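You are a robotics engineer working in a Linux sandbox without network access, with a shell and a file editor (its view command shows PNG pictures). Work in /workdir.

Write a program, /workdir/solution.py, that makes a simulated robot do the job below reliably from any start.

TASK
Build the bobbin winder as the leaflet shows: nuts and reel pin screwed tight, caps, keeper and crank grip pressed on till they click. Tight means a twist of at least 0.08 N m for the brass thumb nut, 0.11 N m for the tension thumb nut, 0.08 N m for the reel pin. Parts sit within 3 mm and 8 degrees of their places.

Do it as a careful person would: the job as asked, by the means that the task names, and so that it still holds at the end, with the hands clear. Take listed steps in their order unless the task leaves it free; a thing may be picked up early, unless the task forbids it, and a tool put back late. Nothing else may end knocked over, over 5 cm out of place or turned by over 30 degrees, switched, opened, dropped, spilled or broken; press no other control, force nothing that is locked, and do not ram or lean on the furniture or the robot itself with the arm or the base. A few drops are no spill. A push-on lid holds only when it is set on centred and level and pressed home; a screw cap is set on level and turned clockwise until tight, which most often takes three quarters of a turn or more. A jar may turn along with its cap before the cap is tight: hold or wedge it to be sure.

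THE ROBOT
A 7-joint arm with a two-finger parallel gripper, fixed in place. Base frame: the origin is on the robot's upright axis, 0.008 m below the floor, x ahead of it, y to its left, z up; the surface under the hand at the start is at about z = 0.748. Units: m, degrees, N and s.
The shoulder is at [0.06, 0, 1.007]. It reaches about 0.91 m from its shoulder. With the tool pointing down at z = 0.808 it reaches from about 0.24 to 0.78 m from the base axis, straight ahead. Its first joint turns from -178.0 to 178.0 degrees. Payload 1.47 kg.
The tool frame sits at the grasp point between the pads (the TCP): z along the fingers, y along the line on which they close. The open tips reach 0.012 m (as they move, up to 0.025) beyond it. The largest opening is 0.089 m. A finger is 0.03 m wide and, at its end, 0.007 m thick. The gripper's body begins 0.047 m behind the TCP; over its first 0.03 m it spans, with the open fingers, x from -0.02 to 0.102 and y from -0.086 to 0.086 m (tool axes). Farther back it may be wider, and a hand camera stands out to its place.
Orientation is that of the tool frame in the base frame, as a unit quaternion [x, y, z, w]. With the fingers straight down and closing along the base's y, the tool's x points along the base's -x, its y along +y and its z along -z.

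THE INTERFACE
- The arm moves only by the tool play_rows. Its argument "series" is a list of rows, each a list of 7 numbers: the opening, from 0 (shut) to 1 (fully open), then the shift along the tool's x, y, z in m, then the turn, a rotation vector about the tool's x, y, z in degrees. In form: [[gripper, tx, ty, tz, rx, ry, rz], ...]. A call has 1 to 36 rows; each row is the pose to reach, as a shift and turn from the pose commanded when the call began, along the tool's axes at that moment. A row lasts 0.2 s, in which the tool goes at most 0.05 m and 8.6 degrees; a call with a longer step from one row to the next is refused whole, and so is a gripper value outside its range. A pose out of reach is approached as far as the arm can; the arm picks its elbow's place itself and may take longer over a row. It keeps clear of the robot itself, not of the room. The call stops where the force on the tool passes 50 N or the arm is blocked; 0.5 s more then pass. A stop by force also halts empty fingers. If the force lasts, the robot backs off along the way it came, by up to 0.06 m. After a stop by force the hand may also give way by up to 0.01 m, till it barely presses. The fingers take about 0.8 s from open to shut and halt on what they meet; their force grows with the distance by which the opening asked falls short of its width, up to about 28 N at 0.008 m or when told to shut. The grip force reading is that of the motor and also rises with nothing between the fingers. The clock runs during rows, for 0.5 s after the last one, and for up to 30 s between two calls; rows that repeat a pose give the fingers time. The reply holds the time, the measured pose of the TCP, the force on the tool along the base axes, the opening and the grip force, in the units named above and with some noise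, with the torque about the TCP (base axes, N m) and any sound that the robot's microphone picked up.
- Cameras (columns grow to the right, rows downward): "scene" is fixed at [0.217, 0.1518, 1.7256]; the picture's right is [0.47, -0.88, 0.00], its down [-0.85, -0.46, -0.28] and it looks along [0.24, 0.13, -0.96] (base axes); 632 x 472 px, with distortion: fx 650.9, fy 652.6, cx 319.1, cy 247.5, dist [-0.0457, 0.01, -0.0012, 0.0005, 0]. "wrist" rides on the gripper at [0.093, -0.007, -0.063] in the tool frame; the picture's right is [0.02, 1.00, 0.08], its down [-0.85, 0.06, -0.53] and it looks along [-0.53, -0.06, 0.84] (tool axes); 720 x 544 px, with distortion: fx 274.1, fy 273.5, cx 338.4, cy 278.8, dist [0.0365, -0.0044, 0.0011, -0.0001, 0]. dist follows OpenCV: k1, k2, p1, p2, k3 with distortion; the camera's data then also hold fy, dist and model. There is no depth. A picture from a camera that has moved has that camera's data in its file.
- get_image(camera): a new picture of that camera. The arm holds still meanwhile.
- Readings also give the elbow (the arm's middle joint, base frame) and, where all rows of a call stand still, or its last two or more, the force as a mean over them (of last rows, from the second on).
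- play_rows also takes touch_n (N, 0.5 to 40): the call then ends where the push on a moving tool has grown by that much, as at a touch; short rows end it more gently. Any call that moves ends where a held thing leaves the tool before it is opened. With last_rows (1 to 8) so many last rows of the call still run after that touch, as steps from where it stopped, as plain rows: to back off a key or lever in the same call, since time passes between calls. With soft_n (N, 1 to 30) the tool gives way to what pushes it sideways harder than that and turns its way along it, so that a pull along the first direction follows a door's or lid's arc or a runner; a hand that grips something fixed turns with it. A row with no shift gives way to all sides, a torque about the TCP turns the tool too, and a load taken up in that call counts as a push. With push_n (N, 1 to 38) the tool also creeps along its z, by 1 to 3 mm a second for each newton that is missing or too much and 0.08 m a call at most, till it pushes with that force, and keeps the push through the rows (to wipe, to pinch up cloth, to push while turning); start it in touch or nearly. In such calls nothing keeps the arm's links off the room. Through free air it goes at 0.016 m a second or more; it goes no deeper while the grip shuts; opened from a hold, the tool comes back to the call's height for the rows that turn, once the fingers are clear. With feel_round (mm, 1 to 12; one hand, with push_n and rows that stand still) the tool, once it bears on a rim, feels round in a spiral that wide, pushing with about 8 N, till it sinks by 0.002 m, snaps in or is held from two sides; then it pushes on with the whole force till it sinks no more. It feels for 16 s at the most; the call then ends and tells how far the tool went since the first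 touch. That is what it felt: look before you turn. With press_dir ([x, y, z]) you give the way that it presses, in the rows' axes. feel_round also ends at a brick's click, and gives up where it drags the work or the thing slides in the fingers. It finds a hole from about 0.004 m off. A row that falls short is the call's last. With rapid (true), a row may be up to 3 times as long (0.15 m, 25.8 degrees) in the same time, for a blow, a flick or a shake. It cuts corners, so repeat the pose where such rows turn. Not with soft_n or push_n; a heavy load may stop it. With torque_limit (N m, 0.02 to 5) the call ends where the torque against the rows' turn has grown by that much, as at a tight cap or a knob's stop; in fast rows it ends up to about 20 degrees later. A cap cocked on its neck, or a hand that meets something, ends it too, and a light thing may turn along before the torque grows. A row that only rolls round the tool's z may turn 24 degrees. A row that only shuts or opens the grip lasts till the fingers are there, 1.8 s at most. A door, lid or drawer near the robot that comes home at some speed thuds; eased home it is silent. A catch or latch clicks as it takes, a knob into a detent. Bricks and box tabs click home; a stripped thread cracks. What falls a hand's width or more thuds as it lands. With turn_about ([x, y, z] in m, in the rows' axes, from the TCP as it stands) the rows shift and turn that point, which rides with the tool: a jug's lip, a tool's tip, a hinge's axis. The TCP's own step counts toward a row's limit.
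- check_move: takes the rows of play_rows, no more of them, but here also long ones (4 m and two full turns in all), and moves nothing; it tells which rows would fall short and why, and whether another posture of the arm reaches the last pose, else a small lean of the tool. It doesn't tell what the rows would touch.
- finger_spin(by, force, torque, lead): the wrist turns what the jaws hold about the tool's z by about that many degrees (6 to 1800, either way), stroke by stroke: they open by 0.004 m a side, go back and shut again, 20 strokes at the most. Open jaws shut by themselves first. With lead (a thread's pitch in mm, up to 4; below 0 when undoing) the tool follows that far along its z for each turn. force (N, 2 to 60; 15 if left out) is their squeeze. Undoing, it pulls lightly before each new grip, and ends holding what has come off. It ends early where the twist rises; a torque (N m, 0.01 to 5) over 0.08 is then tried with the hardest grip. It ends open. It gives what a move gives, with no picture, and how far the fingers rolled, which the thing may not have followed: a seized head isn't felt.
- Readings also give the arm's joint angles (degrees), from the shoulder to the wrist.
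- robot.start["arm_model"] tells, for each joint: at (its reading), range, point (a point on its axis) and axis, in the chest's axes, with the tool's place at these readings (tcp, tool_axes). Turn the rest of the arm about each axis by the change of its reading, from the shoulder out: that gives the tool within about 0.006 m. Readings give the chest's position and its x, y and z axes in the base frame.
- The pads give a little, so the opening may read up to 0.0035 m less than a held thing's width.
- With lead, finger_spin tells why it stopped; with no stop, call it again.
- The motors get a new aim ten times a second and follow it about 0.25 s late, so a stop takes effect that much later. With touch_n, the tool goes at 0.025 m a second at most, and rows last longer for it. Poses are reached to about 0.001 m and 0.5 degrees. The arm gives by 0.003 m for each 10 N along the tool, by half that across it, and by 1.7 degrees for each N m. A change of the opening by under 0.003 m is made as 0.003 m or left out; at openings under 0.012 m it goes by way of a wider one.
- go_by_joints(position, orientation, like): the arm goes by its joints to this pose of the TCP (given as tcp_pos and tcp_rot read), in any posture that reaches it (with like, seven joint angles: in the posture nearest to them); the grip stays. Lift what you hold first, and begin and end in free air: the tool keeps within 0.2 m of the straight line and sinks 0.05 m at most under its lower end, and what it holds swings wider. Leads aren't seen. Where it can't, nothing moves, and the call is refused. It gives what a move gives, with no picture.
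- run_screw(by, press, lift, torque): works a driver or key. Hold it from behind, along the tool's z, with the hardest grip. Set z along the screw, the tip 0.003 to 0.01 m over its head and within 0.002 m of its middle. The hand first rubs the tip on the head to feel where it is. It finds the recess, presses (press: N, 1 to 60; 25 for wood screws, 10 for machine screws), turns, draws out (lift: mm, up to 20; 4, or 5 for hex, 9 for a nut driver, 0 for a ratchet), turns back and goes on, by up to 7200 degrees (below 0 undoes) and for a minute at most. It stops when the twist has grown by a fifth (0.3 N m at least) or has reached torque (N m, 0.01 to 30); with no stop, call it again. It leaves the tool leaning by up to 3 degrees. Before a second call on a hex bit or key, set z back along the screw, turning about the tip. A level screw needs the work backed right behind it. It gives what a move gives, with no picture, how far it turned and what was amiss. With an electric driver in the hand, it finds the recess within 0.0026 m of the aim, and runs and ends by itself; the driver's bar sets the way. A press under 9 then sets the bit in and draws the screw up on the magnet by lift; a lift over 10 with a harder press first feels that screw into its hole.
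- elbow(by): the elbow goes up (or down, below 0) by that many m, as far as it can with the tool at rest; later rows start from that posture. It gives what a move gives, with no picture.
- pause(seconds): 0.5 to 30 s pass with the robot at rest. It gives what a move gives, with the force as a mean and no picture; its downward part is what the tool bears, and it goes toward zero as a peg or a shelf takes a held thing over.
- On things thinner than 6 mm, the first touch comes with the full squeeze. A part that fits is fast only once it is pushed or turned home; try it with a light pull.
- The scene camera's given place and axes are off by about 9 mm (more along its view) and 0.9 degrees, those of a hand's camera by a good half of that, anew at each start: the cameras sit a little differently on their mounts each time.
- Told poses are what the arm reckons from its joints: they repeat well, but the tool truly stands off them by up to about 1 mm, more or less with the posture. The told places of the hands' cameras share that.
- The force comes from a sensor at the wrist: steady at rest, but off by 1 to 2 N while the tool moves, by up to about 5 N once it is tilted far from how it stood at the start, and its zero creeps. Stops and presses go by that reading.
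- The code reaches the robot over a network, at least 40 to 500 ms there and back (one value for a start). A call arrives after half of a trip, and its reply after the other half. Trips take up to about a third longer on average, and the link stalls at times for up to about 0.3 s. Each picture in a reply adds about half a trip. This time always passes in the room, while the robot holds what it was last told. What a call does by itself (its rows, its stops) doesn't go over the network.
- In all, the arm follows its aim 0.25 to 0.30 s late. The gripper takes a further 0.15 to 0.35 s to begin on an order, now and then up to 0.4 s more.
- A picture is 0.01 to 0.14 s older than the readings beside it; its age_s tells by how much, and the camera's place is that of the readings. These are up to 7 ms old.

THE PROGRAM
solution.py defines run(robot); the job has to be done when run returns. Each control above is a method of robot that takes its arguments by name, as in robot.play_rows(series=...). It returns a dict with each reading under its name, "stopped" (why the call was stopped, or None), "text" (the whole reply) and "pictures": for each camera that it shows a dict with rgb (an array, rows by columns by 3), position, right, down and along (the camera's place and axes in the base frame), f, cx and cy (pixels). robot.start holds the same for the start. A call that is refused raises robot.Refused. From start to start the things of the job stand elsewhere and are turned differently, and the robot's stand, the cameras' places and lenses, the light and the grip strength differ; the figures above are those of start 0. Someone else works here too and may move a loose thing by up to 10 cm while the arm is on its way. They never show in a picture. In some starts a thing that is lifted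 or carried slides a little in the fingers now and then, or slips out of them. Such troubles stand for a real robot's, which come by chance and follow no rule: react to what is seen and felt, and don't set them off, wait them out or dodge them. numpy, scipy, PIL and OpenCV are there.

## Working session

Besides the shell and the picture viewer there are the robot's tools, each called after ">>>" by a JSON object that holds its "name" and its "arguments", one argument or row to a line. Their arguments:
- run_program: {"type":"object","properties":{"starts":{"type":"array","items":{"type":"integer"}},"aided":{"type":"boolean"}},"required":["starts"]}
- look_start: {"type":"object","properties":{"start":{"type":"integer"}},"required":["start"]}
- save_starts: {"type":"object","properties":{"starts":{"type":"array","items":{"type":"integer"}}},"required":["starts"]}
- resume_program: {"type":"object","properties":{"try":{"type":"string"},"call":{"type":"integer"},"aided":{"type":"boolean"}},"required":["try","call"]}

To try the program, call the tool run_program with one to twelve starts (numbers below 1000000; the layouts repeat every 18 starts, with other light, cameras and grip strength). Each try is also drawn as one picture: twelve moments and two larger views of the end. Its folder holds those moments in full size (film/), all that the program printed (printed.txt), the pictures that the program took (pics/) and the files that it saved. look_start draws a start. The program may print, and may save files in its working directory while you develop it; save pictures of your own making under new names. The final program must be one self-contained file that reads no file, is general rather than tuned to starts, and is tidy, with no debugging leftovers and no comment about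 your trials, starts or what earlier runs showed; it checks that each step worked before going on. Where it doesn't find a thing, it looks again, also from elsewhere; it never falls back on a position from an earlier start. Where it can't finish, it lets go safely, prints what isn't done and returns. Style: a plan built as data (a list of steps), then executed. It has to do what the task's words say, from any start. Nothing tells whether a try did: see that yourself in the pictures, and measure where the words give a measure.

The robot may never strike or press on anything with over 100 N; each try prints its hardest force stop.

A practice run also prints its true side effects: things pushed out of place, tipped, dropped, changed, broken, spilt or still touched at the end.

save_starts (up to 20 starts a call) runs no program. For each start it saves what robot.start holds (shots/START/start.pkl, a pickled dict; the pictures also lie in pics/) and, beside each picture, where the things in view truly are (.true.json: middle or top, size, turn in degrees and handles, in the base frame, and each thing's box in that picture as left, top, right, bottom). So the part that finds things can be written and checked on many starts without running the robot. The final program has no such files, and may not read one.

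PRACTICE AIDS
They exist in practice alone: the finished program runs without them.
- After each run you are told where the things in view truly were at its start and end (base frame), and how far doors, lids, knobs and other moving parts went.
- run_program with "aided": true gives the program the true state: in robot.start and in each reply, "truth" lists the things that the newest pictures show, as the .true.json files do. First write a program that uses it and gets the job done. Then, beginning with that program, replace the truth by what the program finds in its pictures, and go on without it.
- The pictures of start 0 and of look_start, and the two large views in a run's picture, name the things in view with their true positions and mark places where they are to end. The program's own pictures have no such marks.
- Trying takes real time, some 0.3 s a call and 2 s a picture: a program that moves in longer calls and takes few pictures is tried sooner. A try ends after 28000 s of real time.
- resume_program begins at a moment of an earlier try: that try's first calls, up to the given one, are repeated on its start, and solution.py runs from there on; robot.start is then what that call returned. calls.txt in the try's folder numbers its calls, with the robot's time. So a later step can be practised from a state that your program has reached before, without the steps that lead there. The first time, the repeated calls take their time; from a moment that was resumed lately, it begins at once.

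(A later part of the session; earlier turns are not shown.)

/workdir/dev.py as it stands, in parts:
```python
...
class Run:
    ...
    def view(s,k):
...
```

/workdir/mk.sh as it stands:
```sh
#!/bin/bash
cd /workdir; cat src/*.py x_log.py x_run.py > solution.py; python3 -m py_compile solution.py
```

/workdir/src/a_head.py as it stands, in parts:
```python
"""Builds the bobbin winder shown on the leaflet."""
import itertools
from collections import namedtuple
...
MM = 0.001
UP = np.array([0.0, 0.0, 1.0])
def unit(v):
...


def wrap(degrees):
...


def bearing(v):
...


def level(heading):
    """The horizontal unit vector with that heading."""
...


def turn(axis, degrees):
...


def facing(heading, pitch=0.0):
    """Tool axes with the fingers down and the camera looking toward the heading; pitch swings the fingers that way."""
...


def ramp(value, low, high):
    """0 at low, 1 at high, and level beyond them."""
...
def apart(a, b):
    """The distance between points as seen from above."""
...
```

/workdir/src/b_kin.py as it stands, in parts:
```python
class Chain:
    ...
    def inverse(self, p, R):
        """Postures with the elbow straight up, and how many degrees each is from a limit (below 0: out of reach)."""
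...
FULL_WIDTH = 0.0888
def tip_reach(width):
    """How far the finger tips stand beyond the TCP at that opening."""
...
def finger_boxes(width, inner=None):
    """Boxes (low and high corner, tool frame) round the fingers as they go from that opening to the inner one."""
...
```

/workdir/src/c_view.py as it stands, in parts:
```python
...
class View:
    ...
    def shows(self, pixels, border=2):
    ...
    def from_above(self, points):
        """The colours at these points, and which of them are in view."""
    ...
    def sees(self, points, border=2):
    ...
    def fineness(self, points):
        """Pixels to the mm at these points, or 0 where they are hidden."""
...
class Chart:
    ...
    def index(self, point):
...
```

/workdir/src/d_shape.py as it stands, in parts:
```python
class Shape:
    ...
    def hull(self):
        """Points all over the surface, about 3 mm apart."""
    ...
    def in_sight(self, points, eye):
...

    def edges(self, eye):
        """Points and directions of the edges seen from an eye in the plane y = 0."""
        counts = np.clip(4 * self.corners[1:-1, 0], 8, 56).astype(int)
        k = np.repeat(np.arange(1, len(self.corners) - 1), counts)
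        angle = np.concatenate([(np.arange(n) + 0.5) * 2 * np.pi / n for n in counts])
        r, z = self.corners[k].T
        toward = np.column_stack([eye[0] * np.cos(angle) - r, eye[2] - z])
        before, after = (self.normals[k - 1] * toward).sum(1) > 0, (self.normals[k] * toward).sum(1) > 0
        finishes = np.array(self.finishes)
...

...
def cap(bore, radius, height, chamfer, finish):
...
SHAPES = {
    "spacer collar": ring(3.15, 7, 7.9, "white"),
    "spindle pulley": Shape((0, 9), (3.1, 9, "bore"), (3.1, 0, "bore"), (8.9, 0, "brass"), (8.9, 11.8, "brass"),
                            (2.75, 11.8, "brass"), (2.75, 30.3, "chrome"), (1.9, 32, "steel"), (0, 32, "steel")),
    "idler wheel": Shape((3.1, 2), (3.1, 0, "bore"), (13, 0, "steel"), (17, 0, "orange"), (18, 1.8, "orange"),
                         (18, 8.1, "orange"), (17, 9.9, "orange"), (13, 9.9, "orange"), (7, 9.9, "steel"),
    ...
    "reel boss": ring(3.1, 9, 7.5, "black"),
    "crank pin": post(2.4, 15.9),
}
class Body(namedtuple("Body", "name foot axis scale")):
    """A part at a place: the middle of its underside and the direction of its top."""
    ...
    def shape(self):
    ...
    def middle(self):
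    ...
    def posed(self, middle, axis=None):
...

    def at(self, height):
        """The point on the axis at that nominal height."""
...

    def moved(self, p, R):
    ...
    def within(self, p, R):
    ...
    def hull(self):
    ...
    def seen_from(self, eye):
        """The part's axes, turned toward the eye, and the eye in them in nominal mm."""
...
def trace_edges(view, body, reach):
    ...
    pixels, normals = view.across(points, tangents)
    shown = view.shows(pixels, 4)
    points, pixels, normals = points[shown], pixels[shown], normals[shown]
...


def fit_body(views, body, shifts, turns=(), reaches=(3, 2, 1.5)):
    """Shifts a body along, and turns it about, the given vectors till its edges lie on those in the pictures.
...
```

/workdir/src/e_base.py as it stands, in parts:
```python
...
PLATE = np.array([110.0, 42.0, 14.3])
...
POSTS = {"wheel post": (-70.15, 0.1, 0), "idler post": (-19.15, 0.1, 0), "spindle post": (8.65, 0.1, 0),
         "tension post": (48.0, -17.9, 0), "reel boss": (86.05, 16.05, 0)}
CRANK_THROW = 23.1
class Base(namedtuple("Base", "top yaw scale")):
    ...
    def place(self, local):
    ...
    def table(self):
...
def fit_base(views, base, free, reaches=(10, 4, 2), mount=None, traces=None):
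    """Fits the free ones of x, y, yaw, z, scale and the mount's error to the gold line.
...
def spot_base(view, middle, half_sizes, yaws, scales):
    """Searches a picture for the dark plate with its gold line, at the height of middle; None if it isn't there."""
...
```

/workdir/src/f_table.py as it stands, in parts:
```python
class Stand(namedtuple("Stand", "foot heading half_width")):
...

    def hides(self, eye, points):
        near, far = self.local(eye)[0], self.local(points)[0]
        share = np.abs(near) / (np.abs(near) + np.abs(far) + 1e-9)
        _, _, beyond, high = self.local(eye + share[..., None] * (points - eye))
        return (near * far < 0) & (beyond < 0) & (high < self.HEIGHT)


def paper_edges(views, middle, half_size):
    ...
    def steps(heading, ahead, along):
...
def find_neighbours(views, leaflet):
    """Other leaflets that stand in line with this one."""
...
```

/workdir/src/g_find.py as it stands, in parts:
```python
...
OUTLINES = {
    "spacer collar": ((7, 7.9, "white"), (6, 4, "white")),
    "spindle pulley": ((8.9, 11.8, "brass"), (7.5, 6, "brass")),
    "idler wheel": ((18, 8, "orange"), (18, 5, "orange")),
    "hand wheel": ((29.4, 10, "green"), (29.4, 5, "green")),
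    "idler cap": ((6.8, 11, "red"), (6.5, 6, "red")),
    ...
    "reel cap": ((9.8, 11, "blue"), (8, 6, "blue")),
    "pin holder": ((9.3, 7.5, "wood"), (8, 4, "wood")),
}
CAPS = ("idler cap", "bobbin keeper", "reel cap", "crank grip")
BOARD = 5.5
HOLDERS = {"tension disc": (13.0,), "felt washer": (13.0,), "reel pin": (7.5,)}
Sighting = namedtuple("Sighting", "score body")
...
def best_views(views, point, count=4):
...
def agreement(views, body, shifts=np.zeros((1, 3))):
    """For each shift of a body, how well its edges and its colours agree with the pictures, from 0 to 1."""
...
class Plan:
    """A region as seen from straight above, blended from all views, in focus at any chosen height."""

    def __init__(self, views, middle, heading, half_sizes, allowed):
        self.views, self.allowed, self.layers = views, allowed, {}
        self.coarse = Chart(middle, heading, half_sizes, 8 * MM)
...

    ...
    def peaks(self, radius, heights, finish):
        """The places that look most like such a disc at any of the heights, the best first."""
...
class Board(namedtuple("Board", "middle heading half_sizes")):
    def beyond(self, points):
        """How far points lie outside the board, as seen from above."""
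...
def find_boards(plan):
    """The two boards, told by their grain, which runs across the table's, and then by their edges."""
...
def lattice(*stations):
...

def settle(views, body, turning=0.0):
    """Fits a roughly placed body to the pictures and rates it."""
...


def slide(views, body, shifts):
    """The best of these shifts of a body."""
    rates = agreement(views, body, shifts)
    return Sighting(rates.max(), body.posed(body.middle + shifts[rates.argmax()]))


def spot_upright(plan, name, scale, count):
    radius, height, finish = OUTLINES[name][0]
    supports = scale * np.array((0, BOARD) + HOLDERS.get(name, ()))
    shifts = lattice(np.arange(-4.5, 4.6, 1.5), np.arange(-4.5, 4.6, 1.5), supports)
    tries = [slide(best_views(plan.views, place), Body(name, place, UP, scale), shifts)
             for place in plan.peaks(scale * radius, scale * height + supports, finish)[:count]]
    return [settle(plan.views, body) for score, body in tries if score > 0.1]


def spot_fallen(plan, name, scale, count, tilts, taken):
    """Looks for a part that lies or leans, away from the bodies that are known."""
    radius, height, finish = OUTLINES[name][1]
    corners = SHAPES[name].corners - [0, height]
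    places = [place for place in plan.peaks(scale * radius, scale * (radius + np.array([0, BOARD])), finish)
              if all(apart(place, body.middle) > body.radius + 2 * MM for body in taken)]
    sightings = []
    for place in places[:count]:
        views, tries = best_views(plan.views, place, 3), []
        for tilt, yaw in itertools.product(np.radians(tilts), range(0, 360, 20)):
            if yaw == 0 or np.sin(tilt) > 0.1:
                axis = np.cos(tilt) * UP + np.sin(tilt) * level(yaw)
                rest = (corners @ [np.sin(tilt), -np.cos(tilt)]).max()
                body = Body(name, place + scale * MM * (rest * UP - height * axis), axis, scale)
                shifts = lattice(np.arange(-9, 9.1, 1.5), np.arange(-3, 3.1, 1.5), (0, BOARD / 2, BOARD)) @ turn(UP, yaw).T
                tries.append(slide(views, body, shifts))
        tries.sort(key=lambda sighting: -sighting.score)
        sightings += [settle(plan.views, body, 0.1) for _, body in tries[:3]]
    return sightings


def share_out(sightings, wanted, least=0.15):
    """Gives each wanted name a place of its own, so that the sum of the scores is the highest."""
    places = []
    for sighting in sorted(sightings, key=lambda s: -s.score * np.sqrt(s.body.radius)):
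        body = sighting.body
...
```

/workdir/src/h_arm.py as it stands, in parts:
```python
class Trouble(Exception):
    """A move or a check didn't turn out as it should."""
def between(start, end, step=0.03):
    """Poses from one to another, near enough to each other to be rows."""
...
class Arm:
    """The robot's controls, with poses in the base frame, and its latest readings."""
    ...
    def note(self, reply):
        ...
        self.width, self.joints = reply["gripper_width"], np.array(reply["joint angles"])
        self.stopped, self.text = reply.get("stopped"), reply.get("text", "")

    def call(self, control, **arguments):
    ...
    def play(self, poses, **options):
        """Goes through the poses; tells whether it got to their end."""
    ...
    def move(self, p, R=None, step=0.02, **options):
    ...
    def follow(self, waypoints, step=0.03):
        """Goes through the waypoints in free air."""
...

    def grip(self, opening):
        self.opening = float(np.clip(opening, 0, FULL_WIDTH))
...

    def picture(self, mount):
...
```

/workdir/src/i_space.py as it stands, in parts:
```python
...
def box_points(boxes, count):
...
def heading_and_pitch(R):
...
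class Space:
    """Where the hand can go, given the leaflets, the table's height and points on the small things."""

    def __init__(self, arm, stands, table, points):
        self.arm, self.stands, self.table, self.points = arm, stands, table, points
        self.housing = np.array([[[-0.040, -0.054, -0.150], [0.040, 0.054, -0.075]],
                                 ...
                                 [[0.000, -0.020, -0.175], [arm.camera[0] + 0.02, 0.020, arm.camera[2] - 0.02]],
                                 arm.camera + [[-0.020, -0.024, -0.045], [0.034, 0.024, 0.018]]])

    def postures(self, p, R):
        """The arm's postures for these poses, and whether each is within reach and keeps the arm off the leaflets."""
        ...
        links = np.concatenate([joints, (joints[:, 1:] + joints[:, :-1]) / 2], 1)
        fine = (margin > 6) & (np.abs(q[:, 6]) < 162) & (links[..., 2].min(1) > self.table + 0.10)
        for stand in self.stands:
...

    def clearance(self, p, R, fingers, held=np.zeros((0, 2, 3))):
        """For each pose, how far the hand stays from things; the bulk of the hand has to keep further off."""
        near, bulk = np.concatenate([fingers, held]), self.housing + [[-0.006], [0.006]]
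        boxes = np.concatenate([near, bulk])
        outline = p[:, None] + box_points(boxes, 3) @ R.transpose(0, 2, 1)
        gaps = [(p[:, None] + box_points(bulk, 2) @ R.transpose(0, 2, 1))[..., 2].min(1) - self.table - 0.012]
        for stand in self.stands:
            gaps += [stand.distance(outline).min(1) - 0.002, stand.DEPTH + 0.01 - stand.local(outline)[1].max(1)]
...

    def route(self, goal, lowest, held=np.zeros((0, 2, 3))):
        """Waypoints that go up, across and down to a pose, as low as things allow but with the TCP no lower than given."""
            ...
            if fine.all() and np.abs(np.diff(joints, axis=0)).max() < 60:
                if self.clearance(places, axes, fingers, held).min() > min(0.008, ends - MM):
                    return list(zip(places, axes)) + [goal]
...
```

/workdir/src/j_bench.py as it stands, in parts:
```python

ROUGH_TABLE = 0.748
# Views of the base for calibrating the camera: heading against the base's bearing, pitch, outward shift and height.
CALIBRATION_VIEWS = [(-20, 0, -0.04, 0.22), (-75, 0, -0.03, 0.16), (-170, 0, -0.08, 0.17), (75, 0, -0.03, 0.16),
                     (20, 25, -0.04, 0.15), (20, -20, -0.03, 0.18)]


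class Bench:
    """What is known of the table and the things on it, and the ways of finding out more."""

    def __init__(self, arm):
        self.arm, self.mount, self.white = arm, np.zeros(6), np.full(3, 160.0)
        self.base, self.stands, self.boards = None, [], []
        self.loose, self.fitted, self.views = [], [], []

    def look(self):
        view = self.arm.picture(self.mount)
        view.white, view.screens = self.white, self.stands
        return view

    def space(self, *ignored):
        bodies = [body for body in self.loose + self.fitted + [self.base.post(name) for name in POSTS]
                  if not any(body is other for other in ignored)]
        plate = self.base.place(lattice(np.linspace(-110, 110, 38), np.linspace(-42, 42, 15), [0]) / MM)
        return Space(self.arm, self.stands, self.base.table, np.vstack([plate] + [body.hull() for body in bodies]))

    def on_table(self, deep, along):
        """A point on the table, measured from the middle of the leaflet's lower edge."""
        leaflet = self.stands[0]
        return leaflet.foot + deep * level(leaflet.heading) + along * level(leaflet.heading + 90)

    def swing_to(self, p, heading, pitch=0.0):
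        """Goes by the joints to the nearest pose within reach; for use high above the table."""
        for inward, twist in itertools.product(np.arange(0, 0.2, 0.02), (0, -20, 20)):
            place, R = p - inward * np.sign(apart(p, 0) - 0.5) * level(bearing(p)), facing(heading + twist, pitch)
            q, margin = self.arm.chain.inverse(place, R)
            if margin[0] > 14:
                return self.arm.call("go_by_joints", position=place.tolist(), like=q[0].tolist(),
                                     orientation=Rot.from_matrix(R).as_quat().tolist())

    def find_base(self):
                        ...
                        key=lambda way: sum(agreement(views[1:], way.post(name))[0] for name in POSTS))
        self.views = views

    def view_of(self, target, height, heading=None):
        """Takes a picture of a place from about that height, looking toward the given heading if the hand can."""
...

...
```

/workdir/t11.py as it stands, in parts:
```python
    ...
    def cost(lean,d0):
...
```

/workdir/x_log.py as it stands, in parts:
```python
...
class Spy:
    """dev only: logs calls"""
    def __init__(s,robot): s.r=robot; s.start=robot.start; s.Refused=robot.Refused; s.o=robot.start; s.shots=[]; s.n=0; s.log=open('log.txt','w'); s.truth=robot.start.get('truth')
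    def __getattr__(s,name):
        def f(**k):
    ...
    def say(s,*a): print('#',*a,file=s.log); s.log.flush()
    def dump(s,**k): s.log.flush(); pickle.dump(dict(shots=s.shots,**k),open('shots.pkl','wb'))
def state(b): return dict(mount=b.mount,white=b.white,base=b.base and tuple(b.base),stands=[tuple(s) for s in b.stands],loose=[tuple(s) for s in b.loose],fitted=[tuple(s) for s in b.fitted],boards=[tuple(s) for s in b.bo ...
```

>>> {"name": "resume_program", "arguments": {
  "try": "014_start12",
  "call": 315,
  "aided": true
}}

```text
start 12: the program ran to its end; ended at 587 s after 23 calls; force stops 0; side effects: none; picture: runs/015_start12/film.png
truly, at the start (base frame, m): winder base middle [0.449, 0.315, 0.77], turned -44.0 degrees; spacer collar middle [0.328, 0.327, 0.749], turned -120.0 degrees; spacer collar middle [0.311, 0.387, 0.749], turned 159.0 degrees; spacer collar middle [0.26, 0.449, 0.755], turned -155.0 degrees; hand wheel middle [0.433, 0.464, 0.758], turned -46.0 degrees; idler wheel middle [0.244, 0.301, 0.752], turned 57.0 degrees; spindle pulley middle [0.358, 0.24, 0.761], turned 145.0 degrees; bobbin middle [0.473, 0.193, 0.751], turned 149.0 degrees; tension disc middle [0.495, 0.116, 0.759], turned -47.0 degrees; tension disc middle [0.545, 0.075, 0.759], turned -49.0 degrees; tension spring middle [0.568, 0.136, 0.757], turned -24.0 degrees; felt washer middle [0.615, 0.159, 0.76], turned -49.0 degrees; thread reel middle [0.372, 0.166, 0.768], turned -79.0 degrees; brass thumb nut middle [0.174, 0.433, 0.757], turned 110.0 degrees; crank grip middle [0.526, 0.352, 0.752], turned -4.0 degrees; idler cap middle [0.413, 0.242, 0.751], turned 107.0 degrees
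truly, at the end (base frame, m): winder base middle [0.448, 0.315, 0.77], turned -44.0 degrees; spacer collar middle [0.454, 0.309, 0.762], turned 160.0 degrees; hand wheel middle [0.401, 0.36, 0.778], turned -85.0 degrees; idler wheel middle [0.435, 0.328, 0.773], turned 54.0 degrees; spindle pulley middle [0.454, 0.309, 0.781], turned -179.0 degrees; bobbin middle [0.473, 0.193, 0.751], turned 149.0 degrees; tension disc middle [0.495, 0.116, 0.759], turned -47.0 degrees; tension disc middle [0.545, 0.075, 0.759], turned -49.0 degrees; tension spring middle [0.568, 0.136, 0.757], turned -24.0 degrees; felt washer middle [0.615, 0.159, 0.76], turned -49.0 degrees; thread reel middle [0.372, 0.166, 0.768], turned -79.0 degrees; brass thumb nut middle [0.401, 0.361, 0.791], turned 78.0 degrees; crank grip middle [0.526, 0.352, 0.752], turned -4.0 degrees; idler cap middle [0.436, 0.327, 0.787], turned 108.0 degrees; bobbin keeper middle [0.647, 0.211, 0.757], turned -81.0 degrees; tension thumb nut middle [0.413, 0.135, 0.751], turned 83.0 degrees
start [ 0.3 -0.4 -0.1] h-56 [ 47.6 -58. ] [0.  0.  0.2] 0.01 0.0208 ['time_s: 510.4'] [(161.0, 0.791), (-85.0, 0.778), (-44.0, 0.77)]
0 [ 0.6 -0.3 -0.1] h-111 [ 33.6 -10. ] [-0.1  0.   0.1] 0.01 0.0257 ['time_s: 518.9', 'fingers rolled: 55.0', 'strokes: 1'] [(106.0, 0.791), (-85.0, 0.778), (-44.0, 0.77)]
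1 [ 0.2 -0.3  0. ] h-81 [ 38.  -37.3] [-0.2  0.2  0.1] 0.01 0.0248 ['time_s: 535.4', 'fingers rolled: 19.0', 'strokes: 2', 'stopped: the twist at the wrist rose to the torque asked for'] [(76.0, 0.791), (-85.0, 0.778), (-44.0, 0.77)]
2 [ 0.1 -0.4 -0.1] h-79 [ 38.1 -40.3] [-0.1 -0.1  0.6] 0.0 0.0259 ['time_s: 552.1', 'fingers rolled: 21.0', 'strokes: 2', 'stopped: the twist at the wrist rose to the torque asked for'] [(78.0, 0.791), (-85.0, 0.778), (-44.0, 0.77)]
3 [ 0.1 -0.6 -0.1] h-79 [ 37.8 -40.8] [0.  0.2 0.3] 0.0 0.0259 ['time_s: 568.5', 'fingers rolled: 14.0', 'strokes: 2', 'stopped: the twist at the wrist rose to the torque asked for'] [(79.0, 0.791), (-85.0, 0.778), (-44.0, 0.77)]
4 [-0.1 -0.1 -0.2] h-79 [ 37.3 -40.6] [-0.1  0.   0.1] 0.0 0.0259 ['time_s: 584.9', 'fingers rolled: 21.0', 'strokes: 2', 'stopped: the twist at the wrist rose to the torque asked for'] [(78.0, 0.791), (-85.0, 0.778), (-44.0, 0.77)]
```

```bash
cd /workdir && cat > x_run.py <<'EOF'
def run(robot):
    arm=Arm.__new__(Arm); arm.robot=robot; arm.note(robot.start); arm.opening=.0087; p0,R0=arm.pose
    def rep(t,pic=True):
        T={t['name']:t for t in robot.get_image(camera='wrist')['truth']} if pic else {}
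        print(t,'h%.1f'%heading_and_pitch(arm.tool)[0],arm.force,arm.torque[2],arm.width,[l for l in arm.text.split('\n') if 'stop' in l or 'heard' in l],[T[n]['yaw'] for n in('brass thumb nut','winder base') if n in T])
    def roll(d,step): return [(arm.tcp,arm.tool@turn(UP,a)) for a in np.linspace(0,d,int(abs(d)/step)+2)[1:]]
    for d in (45,25): arm.grip(.021); arm.move(p0,facing(-71)); arm.grip(0); rep('grip'); arm.play(roll(d,20)); rep(d)
    for k in range(16): arm.play(roll(1.5,2)); rep('fw')
    arm.grip(.021); rep('open'); arm.grip(0); rep('shut')
    for k in range(9): arm.play(roll(-1.5,2)); rep('back')
EOF
./mk.sh
```

```text
(no output)
```

>>> {"name": "resume_program", "arguments": {
  "try": "014_start12",
  "call": 315,
  "aided": true
}}

```text
start 12: the program ran to its end; ended at 555 s after 66 calls; force stops 0; side effects: bw wheel nut is still touched; picture: runs/016_start12/film.png
truly, at the start (base frame, m): winder base middle [0.449, 0.315, 0.77], turned -44.0 degrees; spacer collar middle [0.328, 0.327, 0.749], turned -120.0 degrees; spacer collar middle [0.311, 0.387, 0.749], turned 159.0 degrees; spacer collar middle [0.26, 0.449, 0.755], turned -155.0 degrees; hand wheel middle [0.433, 0.464, 0.758], turned -46.0 degrees; idler wheel middle [0.244, 0.301, 0.752], turned 57.0 degrees; spindle pulley middle [0.358, 0.24, 0.761], turned 145.0 degrees; bobbin middle [0.473, 0.193, 0.751], turned 149.0 degrees; tension disc middle [0.495, 0.116, 0.759], turned -47.0 degrees; tension disc middle [0.545, 0.075, 0.759], turned -49.0 degrees; tension spring middle [0.568, 0.136, 0.757], turned -24.0 degrees; felt washer middle [0.615, 0.159, 0.76], turned -49.0 degrees; thread reel middle [0.372, 0.166, 0.768], turned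 -79.0 degrees; brass thumb nut middle [0.174, 0.433, 0.757], turned 110.0 degrees; crank grip middle [0.526, 0.352, 0.752], turned -4.0 degrees; idler cap middle [0.413, 0.242, 0.751], turned 107.0 degrees
truly, at the end (base frame, m): winder base middle [0.449, 0.315, 0.77], turned -44.0 degrees; spacer collar middle [0.455, 0.309, 0.762], turned 160.0 degrees; hand wheel middle [0.401, 0.361, 0.778], turned -85.0 degrees; idler wheel middle [0.436, 0.328, 0.773], turned 54.0 degrees; spindle pulley middle [0.454, 0.309, 0.781], turned -179.0 degrees; bobbin middle [0.473, 0.193, 0.751], turned 149.0 degrees; tension disc middle [0.495, 0.116, 0.759], turned -47.0 degrees; tension disc middle [0.545, 0.075, 0.759], turned -49.0 degrees; tension spring middle [0.568, 0.136, 0.757], turned -24.0 degrees; felt washer middle [0.615, 0.159, 0.76], turned -49.0 degrees; thread reel middle [0.372, 0.166, 0.768], turned -79.0 degrees; brass thumb nut middle [0.401, 0.361, 0.791], turned 95.0 degrees; crank grip middle [0.526, 0.352, 0.752], turned -4.0 degrees; idler cap middle [0.436, 0.327, 0.787], turned 108.0 degrees; bobbin keeper middle [0.647, 0.211, 0.757], turned -81.0 degrees; tension thumb nut middle [0.413, 0.135, 0.751], turned 83.0 degrees
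grip h-71.0 [0.1 0.  0.2] 0.01 0.0167 [] [161.0, -44.0]
45 h-116.2 [ 0.2 -2.1  0.3] 0.0 0.0167 [] [116.0, -44.0]
grip h-70.7 [-0.2 -0.1  0.6] 0.01 0.0167 [] [116.0, -44.0]
25 h-95.9 [2.8 0.5 0. ] 0.09 0.0167 [] [91.0, -44.0]
fw h-97.4 [2.2 0.7 0.2] 0.1 0.0167 [] [90.0, -44.0]
fw h-99.1 [2.5 0.8 0. ] 0.05 0.0167 [] [90.0, -44.0]
fw h-100.2 [2.7 0.4 0. ] 0.05 0.0165 [] [91.0, -44.0]
fw h-101.7 [2.8 0.8 0. ] 0.05 0.0165 [] [91.0, -44.0]
fw h-103.2 [3.  0.2 0.2] 0.03 0.0165 [] [91.0, -44.0]
fw h-105.0 [2.9 0.1 0.2] 0.02 0.0165 [] [91.0, -44.0]
fw h-106.4 [ 2.9 -0.5  0.3] 0.01 0.0159 [] [91.0, -44.0]
fw h-108.1 [ 3.1 -1.1  0.2] 0.0 0.0159 [] [91.0, -44.0]
fw h-109.3 [3.  0.2 0.2] 0.03 0.0159 [] [91.0, -44.0]
fw h-110.7 [ 2.9  0.9 -0.1] 0.09 0.0157 [] [90.0, -44.0]
fw h-112.4 [ 3.2 -1.2  0.1] 0.09 0.0157 [] [89.0, -44.0]
fw h-113.7 [ 2.7 -0.9 -0.1] 0.11 0.0157 [] [88.0, -44.0]
fw h-115.5 [ 3.  -0.6  0.5] 0.11 0.0157 [] [87.0, -44.0]
fw h-117.0 [ 2.7 -1.1  0.9] 0.11 0.0157 [] [86.0, -44.0]
fw h-118.2 [ 2.9 -0.9  0.3] 0.14 0.0157 [] [85.0, -44.0]
fw h-119.9 [ 2.8 -0.3 -0.1] 0.14 0.0157 [] [83.0, -44.0]
open h-119.9 [-0.4 -0.3  0. ] 0.01 0.0208 [] [83.0, -44.0]
shut h-120.0 [ 1.8 -1.4  0.2] 0.01 0.0157 [] [83.0, -44.0]
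back h-118.8 [ 1.9 -1.4  0.2] -0.09 0.0157 [] [84.0, -44.0]
back h-117.3 [ 2.  -1.6  0.3] -0.11 0.0157 [] [85.0, -44.0]
back h-115.7 [ 2.4 -1.7  0. ] -0.1 0.0157 [] [86.0, -44.0]
back h-114.2 [ 3.  -1.5  0.3] -0.1 0.0157 [] [88.0, -44.0]
back h-112.8 [ 2.8 -1.8  0.3] -0.09 0.0157 [] [89.0, -44.0]
back h-111.2 [ 2.9 -1.3  0.3] -0.06 0.0157 [] [91.0, -44.0]
back h-109.6 [ 2.5 -1.   0.3] -0.06 0.0157 [] [92.0, -44.0]
back h-108.2 [ 2.6 -1.5 -0.1] -0.06 0.0157 [] [93.0, -44.0]
back h-106.8 [ 2.9 -1.6  0.3] -0.06 0.0157 [] [95.0, -44.0]
```

```bash
cd /workdir
python3 - <<'EOF'
from dev import *
r=Run(10); b=r.base
N={s['n']:k for k,s in enumerate(r.d['shots'])}; ns=sorted(N)
for name,post,seat,n0,n1 in [('spacer collar','wheel post',0,62,118),('spindle pulley','spindle post',7.9,107,185),('hand wheel','wheel post',7.9,122,164),('idler wheel','idler post',7.9,137,148),('idler cap','idler post',23,153,300),('brass thumb nut','wheel post',28,174,300),('bobbin keeper','spindle post',32,205,330),('tension disc','tension post',7.7,221,232),('tension disc','tension post',10.7,236,247),('tension spring','tension post',13.7,251,262),('tension thumb nut','tension post',26,272,339),('reel boss','reel boss',0,30,283),('reel pin','reel boss',2.5,293,304),('felt washer','reel boss',17.5,308,319),('thread reel','reel boss',21.3,323,339),('reel cap','reel boss',69,339,339)]:
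    B=Body(name,b.place(np.add(POSTS[post],(0,0,seat))),UP,b.scale)
    vs=best_views([r.view(N[n]) for n in ns if n0<=n<=n1],B.middle,4)
    nb=fit_base(vs,b,3,(4,2))[0]; B=B._replace(foot=nb.place(np.add(POSTS[post],(0,0,seat))))
    out=[]
    for v in vs:
        s=slide([v],B,lattice([0],[0],np.arange(-4,8,.5))); F=fit_body([v],s.body,[UP*MM]); out.append('%.1f(%.2f)'%((F.foot-b.top)[2]*1e3/b.scale,agreement([v],F)[0]))
    print(name,seat,*out)
EOF
```

```text
spacer collar 0 0.4(0.47) -0.3(0.33) -0.9(0.42) -1.2(0.34)
spindle pulley 7.9 9.6(0.69) 7.3(0.32) 7.0(0.48) 7.1(0.44)
hand wheel 7.9 8.0(0.78) 7.9(0.81) 7.7(0.77) 7.3(0.81)
idler wheel 7.9 6.9(0.23) 6.3(0.34) 6.4(0.41) 6.8(0.57)
idler cap 23 22.7(0.67) 23.6(0.43) 24.0(0.60) 22.2(0.68)
brass thumb nut 28 28.6(0.57) 29.1(0.69) 28.8(0.67) 28.6(0.68)
bobbin keeper 32 33.2(0.80) 33.4(0.69) 33.3(0.73) 33.3(0.47)
tension disc 7.7 8.2(0.29) 8.6(0.31)
tension disc 10.7 7.8(0.23) 7.3(0.25)
tension spring 13.7 14.8(0.21) 15.1(0.25) 10.3(0.20) 9.5(0.29)
tension thumb nut 26 25.5(0.17) 25.8(0.15) 26.1(0.35) 26.0(0.43)
reel boss 0 -0.2(0.60) -0.6(0.51) 0.3(0.49) -0.9(0.52)
reel pin 2.5 2.3(0.58) 2.7(0.58)
felt washer 17.5 17.7(0.51) 17.6(0.50)
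thread reel 21.3 22.0(0.34) 22.8(0.53) 22.6(0.65)
reel cap 69 69.6(0.73)
```

```bash
cd /workdir && python3 - <<'EOF'
p='src/d_shape.py'; s=open(p).read()
s=s.replace('''    def edges(self, eye):
        axes, local_eye = self.seen_from(eye)''','''    def hides(self, eye, points):
        axes, local_eye = self.seen_from(eye)
        local = np.reshape(points - self.foot, (-1, 3)) @ axes / (MM * self.scale)
        return ~self.shape.in_sight(local, local_eye).reshape(np.shape(points)[:-1])

    def edges(self, eye):
        axes, local_eye = self.seen_from(eye)''')
s=s.replace("shown = view.shows(pixels, 4)","shown = view.sees(points, 4)")
s=s.replace('''    def at(self, height):''','''    def flipped(self):
        return self.posed(self.middle, -self.axis)

    def at(self, height):''')
open(p,'w').write(s)

p='src/g_find.py'; s=open(p).read()
a=s.index('def settle('); b=s.index('def share_out')
s=s[:a]+'''def slide(views, body, shifts):
    """The best of these shifts of a body."""
    rates = agreement(views, body, shifts)
    return Sighting(rates.max(), body.posed(body.middle + shifts[rates.argmax()]))


def settle(views, body, turning=0.0):
    """Fits a roughly placed body to the pictures and rates it."""
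    views = best_views(views, body.middle)
    across = np.linalg.svd(body.axis[None])[2][1:]
    body = fit_body(views, body, np.eye(3) * MM, turning * across if turning else ())
    return Sighting(agreement(views, body)[0], body)


def hole_end_first(views, body):
    """Turns a lying cap round unless its foot is the end that shows a dark hole."""
    def darkness(cap):
        total, weights = 0.0, 0.3
        for view in views:
            axes, eye = cap.seen_from(view.eye)
            weight = (ramp(unit(eye)[2], -0.25, -0.7) * view.fineness(cap.foot[None])[0]) ** 2
            circle = np.array([level(angle) for angle in range(0, 360, 30)]) @ axes.T * MM * cap.scale
            hole, rim = (np.median(view.from_above(cap.foot + radius * circle)[0].sum(1)) for radius in (1.2, 4.8))
            total, weights = total + weight * (0.85 - hole / (rim + 1)), weights + weight
        return total / weights

    return max(body, body.flipped(), key=darkness)


def spot_upright(plan, name, scale, count):
    radius, height, finish = OUTLINES[name][0]
    supports = scale * np.array((0, BOARD) + HOLDERS.get(name, ()))
    tries = []
    for place in plan.peaks(scale * radius, scale * height + np.r_[supports, scale * PLATE[2]], finish)[:count]:
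        ground = (plan.ground(place) - place[2]) / MM
        shifts = lattice(np.arange(-4.5, 4.6, 1.5), np.arange(-4.5, 4.6, 1.5), [ground] if ground > 2 * BOARD else supports)
        tries.append(slide(best_views(plan.views, place), Body(name, place, UP, scale), shifts))
    return [settle(plan.views, body) for score, body in tries if score > 0.1]


def spot_fallen(plan, name, scale, places, tilts):
    """Looks at these places for a part that lies or leans."""
    height = OUTLINES[name][1][1]
    corners, sightings = SHAPES[name].corners - [0, height], []
    for place in places:
        views, tries = best_views(plan.views, place, 3), []
        grounds = (plan.ground(place + lattice((-8, 8), (-8, 8), [0])) - place[2]) / MM
        shifts = lattice(np.arange(-9, 9.1, 1.5), np.arange(-3, 3.1, 1.5), np.unique(np.linspace(min(grounds), max(grounds), 3)))
        for tilt, yaw in itertools.product(np.radians(tilts), range(0, 360, 20)):
            if yaw == 0 or np.sin(tilt) > 0.05:
                axis = np.cos(tilt) * UP + np.sin(tilt) * level(yaw)
                rest = (corners @ [np.sin(tilt), -np.cos(tilt)]).max()
                body = Body(name, place + scale * MM * (rest * UP - height * axis), axis, scale)
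                tries.append(slide(views, body, shifts @ turn(UP, yaw).T))
        tries.sort(key=lambda sighting: -sighting.score)
        sightings += [settle(plan.views, body, 0.1 * (body.tilt < 179)) for _, body in tries[:4]]
    return sightings


'''+s[b:]
s=s.replace('''    def __init__(self, views, middle, heading, half_sizes, allowed):
        self.views, self.allowed, self.layers = views, allowed, {}''','''    def __init__(self, views, middle, heading, half_sizes, allowed, ground):
        self.views, self.allowed, self.ground, self.layers = views, allowed, ground, {}''')
s=s.replace('BOARD = 5.5','''EITHER_WAY_UP = ("spacer collar", "brass thumb nut", "bobbin", "tension disc", "tension spring", "tension thumb nut",
                 "felt washer", "thread reel")
BOARD = 5.5''')
open(p,'w').write(s)

p='src/h_arm.py'; s=open(p).read()
s=s.replace('''        self.stopped, self.text = reply.get("stopped"), reply.get("text", "")
''','''        self.stopped = reply.get("stopped")
        heard = " ".join(line for line in reply.get("text", "").splitlines() if line.startswith("heard"))
        self.clicks += "snap" in heard or "click" in heard
''')
s=s.replace('''    def grip(self, opening):''','''    def rise(self, height):
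        """Goes straight up to that height, also out of a push."""
        for _ in range(3):
            if self.tcp[2] < height - 2 * MM and not self.move(np.r_[self.tcp[:2], height], step=0.012):
                raise Trouble(f"the hand was stopped as it rose ({self.stopped})")

    def lift_elbow(self):
        q, margin = self.chain.inverse(*self.pose)
        if margin[0] > 0 and abs(wrap(q[0, 6] - self.joints[6])) > 6:
            self.call("elbow", by=0.2)

    @property
    def holds(self):
        return self.width > self.opening + 0.003

    def grip(self, opening):''')
open(p,'w').write(s)

p='src/i_space.py'; s=open(p).read()
s=s.replace('''                                 arm.camera + [[-0.020, -0.024, -0.045], [0.034, 0.024, 0.018]]])''','''                                 arm.camera + [[-0.020, -0.024, -0.050], [0.034, 0.024, -0.012]],
                                 arm.camera + [[-0.022, -0.024, -0.012], [0.014, 0.024, 0.017]]])''')
s=s.replace('''    def __init__(self, arm, stands, table, points):
        self.arm, self.stands, self.table, self.points = arm, stands, table, points''','''    def __init__(self, arm, stands, table, ground, points):
        self.arm, self.stands, self.table, self.ground, self.points = arm, stands, table, ground, points''')
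s=s.replace('''self.housing + [[-0.006], [0.006]]''','''self.housing + [[-0.003], [0.003]]''')
s=s.replace('''        gaps = [(p[:, None] + box_points(bulk, 2) @ R.transpose(0, 2, 1))[..., 2].min(1) - self.table - 0.012]
''','''        lowest = outline[:, -27 * len(bulk):]
        gaps = [(lowest[..., 2] - self.ground(lowest)).min(1)]
''')
s=s.replace("self.table + 0.10)","self.table + 0.075)")
s=s.replace("> min(0.008, ends - MM):","> np.clip(ends - MM, 0.002, 0.009):")
s=s.replace('''    def route(self''','''    def allows(self, poses, fingers, least=0.002):
        """Whether the hand can be in each of these poses."""
        p, R = (np.array(column) for column in zip(*poses))
        return self.postures(p, R)[1] & (self.clearance(p, R, fingers) > least)

    def pick_of(self, poses, fingers, costs=0.0, least=0.0008):
        """The roomiest and handiest of these poses, or None if the hand can be in none."""
        p, R = (np.array(column) for column in zip(*poses))
        q, fine = self.postures(p, R)
        room = np.full(len(p), -1.0)
        room[fine] = self.clearance(p[fine], R[fine], fingers) if fine.any() else []
        costs = costs + self.awkwardness(q, room)
        return poses[np.where(room > least, costs, np.inf).argmin()] if room.max() > least else None

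    def awkwardness(self, q, room):
        roll = q[:, 6]
        return 4 * ramp(room, 0.008, 0) ** 2 + np.abs(roll - self.arm.joints[6]) / 400 + ramp(np.abs(roll), 110, 170)

    def route(self''')
open(p,'w').write(s)

p='src/j_bench.py'; s=open(p).read()
a=s.index('    def __init__'); b=s.index('    def on_table')
s=s[:a]+'''    def __init__(self, arm):
        self.arm, self.mount, self.white = arm, np.zeros(6), np.full(3, 160.0)
        self.base, self.stands, self.boards = None, [], []
        self.loose, self.missing, self.built, self.views = [], [], [], []

    def look(self):
        view = self.arm.picture(self.mount)
        view.white, view.screens = self.white, self.stands
        return view

    def assembly(self):
        """The posts, and the parts built onto them so far."""
        return [Body(name, self.base.place(local), UP, self.base.scale) for name, local in [*POSTS.items(), *self.built]]

    def ground(self, points):
        rise = PLATE[2] * (self.base.beyond(points) < MM)
        for board in self.boards:
            rise = np.maximum(rise, BOARD * (board.beyond(points) < MM))
        return self.base.table + rise * MM * self.base.scale

    def space(self, ignored=None):
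        points = [self.base.place(lattice(np.linspace(-110, 110, 38), np.linspace(-42, 42, 15), [-4]) / MM)]
        for body in self.assembly() + self.loose:
            if body is not ignored:
                points.append(body.hull())
        for wheel in (body for body in self.loose if body.name == "hand wheel" and body is not ignored):
            points.append([wheel.at(26) + 0.8 * wheel.radius * level(angle) for angle in range(0, 360, 10)])
        return Space(self.arm, self.stands, self.base.table, self.ground, np.vstack(points))

'''+s[b:]
s=s.replace("        self.views = views\n","")
a=s.index('    def view_of')
s=s[:a]+'''    def feel_plate(self):
        """Touches the plate, and sets the heights that the camera gives by it."""
        self.arm.grip(0.012)
        space, spot = self.space(), self.base.place((48, 22, 0))
        poses = [(spot + (tip_reach(self.arm.width) + 0.010) * UP, facing(heading)) for heading in range(0, 360, 10)]
        pose = space.pick_of(poses, finger_boxes(self.arm.width), least=0.005)
        if pose:
            self.arm.follow(space.route(pose, space.table + HIGH))
            self.arm.move(pose[0] - 0.018 * UP, pose[1], 0.003, touch_n=3)
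            error = self.arm.tcp[2] - tip_reach(self.arm.width) - spot[2]
            if self.arm.stopped and abs(error) < 0.004:
                self.mount[2] -= error
                self.base = self.base._replace(top=self.base.top + error * UP)
                self.stands[:] = [stand._replace(foot=stand.foot + error * UP) for stand in self.stands]
            self.arm.rise(space.table + HIGH)

    def view_of(self, target, distance, heading=None, slant=18):
        """Takes a picture of a place, if the hand can get there; as far as may be, toward that heading and at that slant."""
        space, now = self.space(), heading_and_pitch(self.arm.tool)[0]
        options = np.array(list(itertools.product(range(0, 360, 15), (0, -20, -40, 20), (6, 18, 33), (0, 0.03, 0.06, 0.12))))
        toward, pitch, angle, further = options.T
        R = np.array([facing(*angles) for angles in options[:, :2]])
        sight = np.column_stack([-np.tan(np.radians(angle)), 0 * angle, 1 + 0 * angle]) * (distance + further[:, None])
        p = target - (R @ (sight + self.arm.camera)[..., None])[..., 0]
        q, fine = space.postures(p, R)
        fine &= p[:, 2] > space.table + (0.045 if self.boards else HIGH - 0.012)
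        costs = (np.abs(wrap(toward - now)) / 200 if heading is None else np.abs(wrap(toward - heading)) / 25)
        costs += space.awkwardness(q, 1.0) + np.abs(pitch) / 15 + np.abs(angle + pitch - slant) / 30 + further / 0.04
        fingers = finger_boxes(self.arm.width)
        roomy = (k for k in np.flatnonzero(fine)[np.argsort(costs[fine])] if space.clearance(p[[k]], R[[k]], fingers)[0] > 0.014)
        for k in itertools.islice(roomy, 5):
            try:
                route = space.route((p[k], R[k]), space.table + HIGH - 0.012)
            except Trouble:
                continue
            self.arm.follow(route)
            return [self.look()]
        return []

    def views_round(self, target, distance, headings):
        return [view for heading in headings for view in self.view_of(target, distance, heading, 33)]

    def survey(self):
        """Pictures of the whole table, from above the tallest of the parts."""
        return [view for deep, along in SURVEY for view in self.view_of(self.on_table(deep, along), 0.18)]

    def follow_base(self, views):
        """Takes up small shifts of the base; tells whether it is still about where it was."""
        base, _, agreeing = fit_base(views, self.base, 3, (6, 3, 2))
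        if agreeing.max(initial=0) < 35 or apart(base.top, self.base.top) > 0.005:
            return False
        self.base = base
        return True

    def find_base_again(self):
        for distance, half_size in ((0.20, 0.25), (0.30, 0.35)):
            for view in self.view_of(self.base.top, distance, self.base.yaw + 90) or self.view_of(self.base.top, distance):
                base = spot_base(view, self.base.top, (half_size,) * 2, self.base.yaw + np.arange(-90, 90, 3), [self.base.scale])
                if base:
                    base = fit_base([view], base._replace(top=np.r_[base.top[:2], self.base.top[2]]), 3)[0]
                    self.base = max((base, base._replace(yaw=base.yaw + 180)), key=lambda way: sum(
                        agreement([view], Body(name, way.place(local), UP, way.scale))[0]
                        for name, local in [*POSTS.items(), *self.built]))
                    return
        raise Trouble("the base was not found again")

    def unclaimed(self, points):
        """Whether nothing that is known stands at these points."""
        return np.all([stand.distance(points) > 2 * MM for stand in self.stands]
                      + [apart(points, body.middle) > body.radius + MM for body in self.assembly() + self.loose], 0)

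    def plan(self, middle, half_sizes):
        return Plan(self.views, np.r_[middle[:2], self.base.table], self.stands[0].heading, half_sizes, self.unclaimed, self.ground)

    def sightings(self, plan, names, count):
        """Places where these parts may be. One that isn't plainly standing somewhere is also sought in other poses."""
        scale = self.base.scale
        sightings = [sighting for name in set(names) for sighting in spot_upright(plan, name, scale, count)]
        standing = [body for _, body in share_out(sightings, [name for name in names if name != "crank grip"], SURE)
                    if not self.on_an_edge(body)]
        for name in set(names) - {"pin holder"}:
            if names.count(name) > sum(body.name == name for body in standing):
                radius, _, finish = OUTLINES[name][1]
                places = plan.peaks(scale * radius, scale * (min(radius, 15) + np.array([-3, 0, BOARD, PLATE[2]])), finish)
                places = [place for place in places if all(apart(place, body.middle) > body.radius + 2 * MM for body in standing)]
                sightings += spot_fallen(plan, name, scale, places[:(count + 1) // 2], TILTS.get(name, (20, 45, 90)))
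        return sightings

    def on_an_edge(self, body):
        return any(-3 * MM < raised.beyond(body.middle) < body.radius + MM for raised in [self.base, *self.boards])

    def take_stock(self, plan):
        """Finds the missing parts in a plan, with a closer look wherever there is doubt."""
        sightings, visited = self.sightings(plan, self.missing, 14 if len(self.missing) > 3 else 6), []
        for _ in range(12):
            found = share_out(sightings, self.missing)
            weakest = {name: min([s.score for s in found if s.body.name == name], default=0) for name in self.missing}
            rivals = [s for s in sightings if s.score > max(0.7 * weakest[s.body.name], 0.1)
                      and all(apart(s.body.middle, body.middle) > body.radius + 0.012 for _, body in found)]
            doubts = [s for s in found if s.score < SURE or s.body.tilt > 0 or self.on_an_edge(s.body)]
            doubts = [body for _, body in doubts + sorted(rivals, key=lambda s: -s.score)
                      if body.name != "pin holder" and all(apart(body.middle, place) > 0.015 for place in visited)]
            if not doubts:
                break
            place, way = doubts[0].middle, bearing(doubts[0].axis) if doubts[0].tilt > 60 else self.stands[0].heading + 90
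            self.loose, known = self.loose + [body for _, body in found], self.loose
            try:
                self.views += self.views_round(place, 0.11, (way, way + 180))
            finally:
                self.loose = known
            visited.append(place)
            names = {body.name for _, body in sightings if apart(body.middle, place) < 0.015}
            names |= {name for name, score in weakest.items() if score < SURE}
            sightings = [s for s in sightings if apart(s.body.middle, place) >= 0.015] + [
                s for name in names for s in self.sightings(self.plan(place, (0.05, 0.05)), [name], 3)
                if apart(s.body.middle, place) < 0.015]
        for _, body in share_out(sightings, self.missing, 0.2):
            self.missing.remove(body.name)
            self.loose.append(self.at_rest(body))
        self.missing = [name for name in self.missing if name != "pin holder"]

    def at_rest(self, body):
        """Tidies a sighting: which way up the part is, and just what it stands on."""
        if body.name in EITHER_WAY_UP and body.tilt > 90:
            body = body.flipped()
        if body.name in CAPS and 60 < body.tilt < 120:
            body = hole_end_first(self.views, body)
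        if body.radius * np.radians(body.tilt) > 1.2 * MM:
            return body
        levels = self.base.table + MM * body.scale * np.array((0, BOARD, *HOLDERS.get(body.name, ())))
        if self.base.beyond(body.middle) < 0:
            levels = self.base.top[2:]
        foot = np.r_[body.middle[:2], levels[np.abs(levels - body.foot[2]).argmin()]]
        return fit_body(best_views(self.views, foot), body._replace(foot=foot, axis=UP), np.eye(3)[:2] * MM)

    def lose(self, body):
        self.loose = [other for other in self.loose if other is not body]
        self.missing.append(body.name)

    def search(self, near=None):
        """Takes new pictures, round a place or of the whole table, and sets right what is known of the loose parts."""
        if near is None:
            self.views, plan_area = self.survey(), (self.on_table(-0.11, 0), (0.27, 0.40))
        else:
            near = np.r_[near[:2], self.base.table]
            places = [near + 0.06 * level(self.stands[0].heading + angle) for angle in (45, 135, 225, 315)]
            self.views, plan_area = [view for place in places for view in self.view_of(place, 0.18)], (near, (0.15, 0.15))
        self.follow_base(self.views)
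        for body in list(self.loose):
            views = best_views(self.views, body.middle)
            if len(views) > 1 and body.name != "pin holder" and slide(views, body, NUDGES).score < 0.12:
                self.lose(body)
        plan = self.plan(*plan_area)
        if near is None:
            self.boards = find_boards(plan)
            self.stands[1:] = find_neighbours(self.views, self.stands[0]) or self.stands[1:]
        self.take_stock(plan)

    def crank_heading(self, views, wheel):
        """The way from the wheel's middle to its crank pin."""
        pin = Body("crank pin", wheel.at(10), UP, wheel.scale)
        throws = CRANK_THROW * MM * wheel.scale * np.array([level(angle) for angle in range(0, 360, 2)])
        score, pin = slide(views, pin, throws)
        if score < 0.03:
            raise Trouble("the crank pin was not seen")
        way = bearing(pin.foot - wheel.foot)
        return bearing(fit_body(views, pin, [level(way + 90) * MM]).foot - wheel.foot)

    def free_spots(self, near, radius):
        """Flat, open places on and between the boards, the handiest first."""
        ends, ahead = [board.middle for board in self.boards], level(self.stands[0].heading)
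        spots = (np.linspace(*ends, 30)[:, None] + np.outer(np.linspace(-0.11, 0.11, 15), ahead)).reshape(-1, 3)
        room = np.min([self.base.beyond(spots), self.stands[0].distance(spots) - 0.02]
                      + [np.abs(board.beyond(spots)) + 0.004 for board in self.boards]
                      + [apart(spots, body.middle) - body.radius for body in self.loose]
                      + [apart(spots, place) - 0.010 for place in self.pedestals], 0) - radius
        spots[:, 2] = self.ground(spots)
        costs = apart(spots, near) + 0.5 * np.abs(apart(spots, 0) - 0.5) + 0.3 * ramp(room, 0.04, 0.01)
        return spots[np.argsort(costs)][room[np.argsort(costs)] > 0.015]
'''
s=s.replace("self.base, self.stands, self.boards = None, [], []","self.base, self.stands, self.boards, self.pedestals = None, [], [], []")
s=s.replace('''ROUGH_TABLE = 0.748
''','''ROUGH_TABLE = 0.748
# A height of the TCP over the table at which the fingers pass over every part.
HIGH = 0.125
# The score from which a sighting needs no second look.
SURE = 0.4
NUDGES = lattice(np.arange(-2, 2.1), np.arange(-2, 2.1), [0])
# Places to take pictures of, behind and left of the middle of the leaflet's lower edge.
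SURVEY = [(-0.30, -0.24), (-0.17, -0.24), (-0.05, -0.24), (0.06, -0.28), (-0.05, -0.08), (-0.17, -0.08), (-0.30, -0.08),
          (-0.30, 0.08), (-0.17, 0.08), (-0.05, 0.08), (0.06, 0.26), (-0.05, 0.24), (-0.17, 0.24), (-0.30, 0.24)]
# The tilts at which parts come to rest, besides upright.
TILTS = {"crank grip": (90, 180), "idler cap": (45, 90, 180), "bobbin keeper": (45, 90, 180), "reel cap": (25, 90, 180),
         "hand wheel": (7, 15, 162), "idler wheel": (15, 90, 165, 180), "spindle pulley": (25, 90, 110), "reel pin": (95,),
         "tension disc": (20, 40), "felt washer": (20, 40), "thread reel": (15, 90)}
''')
open(p,'w').write(s)
EOF
cat > src/k_grasp.py <<'EOF'


# Where each part is held: its radius there, and the heights between which the pads should cover it.
BANDS = {"spacer collar": (7, 1.8, 7.9), "spindle pulley": (8.9, 2.5, 11.8), "idler wheel": (18, 1.8, 8.1),
         "hand wheel": (31.9, 1.8, 8.7), "idler cap": (7, 2.5, 10.4), "brass thumb nut": (8.9, 2.2, 10.7),
         "crank grip": (7, 6, 23.6), "bobbin": (10.2, 1.6, 11.7), "bobbin keeper": (6.5, 2.5, 11.5),
         "tension disc": (12, -1.2, 2.5), "tension spring": (6.3, 2, 11.8), "tension thumb nut": (10.95, 2, 11),
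         "reel pin": (7.9, 8.0, 14.7), "felt washer": (13.9, -1, 3.9), "thread reel": (16, 20, 46.8),
         "reel cap": (10, 2.5, 10.5)}
PAD = (0.015, 0.035)
# How much wider than a part the fingers open to go round it.
SLACK = 0.010
# The least and the most that the hand can pitch close to the table.
PITCHES = (-60, 24)
Grasp = namedtuple("Grasp", "pose hold")


def grip_width(body):
    return 2 * BANDS[body.name][0] * MM * body.scale


def fingers_round(body, slack=SLACK):
    return finger_boxes(grip_width(body) + slack, grip_width(body))


def bounds(body):
    points = body.hull()
    return np.array([[points.min(0), points.max(0)]])


def pitch_for(hold, tilt=0.0):
    """The pitch of the hand, nearest to straight down, at which a held part has that tilt."""
    upright = np.degrees(np.arctan2(-hold.axis[0], -hold.axis[2]))
    return min(wrap(upright + tilt), wrap(upright - tilt), key=abs)


def hover(grasp):
    """The pose short of a grasp from which the fingers slide round the part."""
    p, R = grasp.pose
    return p - R[:, 2] * (tip_reach(grip_width(grasp.hold)) - bounds(grasp.hold)[0, 0, 2] + 0.016), R


def grasps(space, body, pitches, headings=None):
    """Yields the ways in which the hand can take a part, the best first; pitches maps each pitch to its cost."""
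    if headings is None:
        headings = bearing(body.axis) + np.array([0, 180]) if 1 < body.tilt < 179 else np.arange(0, 360, 10)
    _, low, high = BANDS[body.name]
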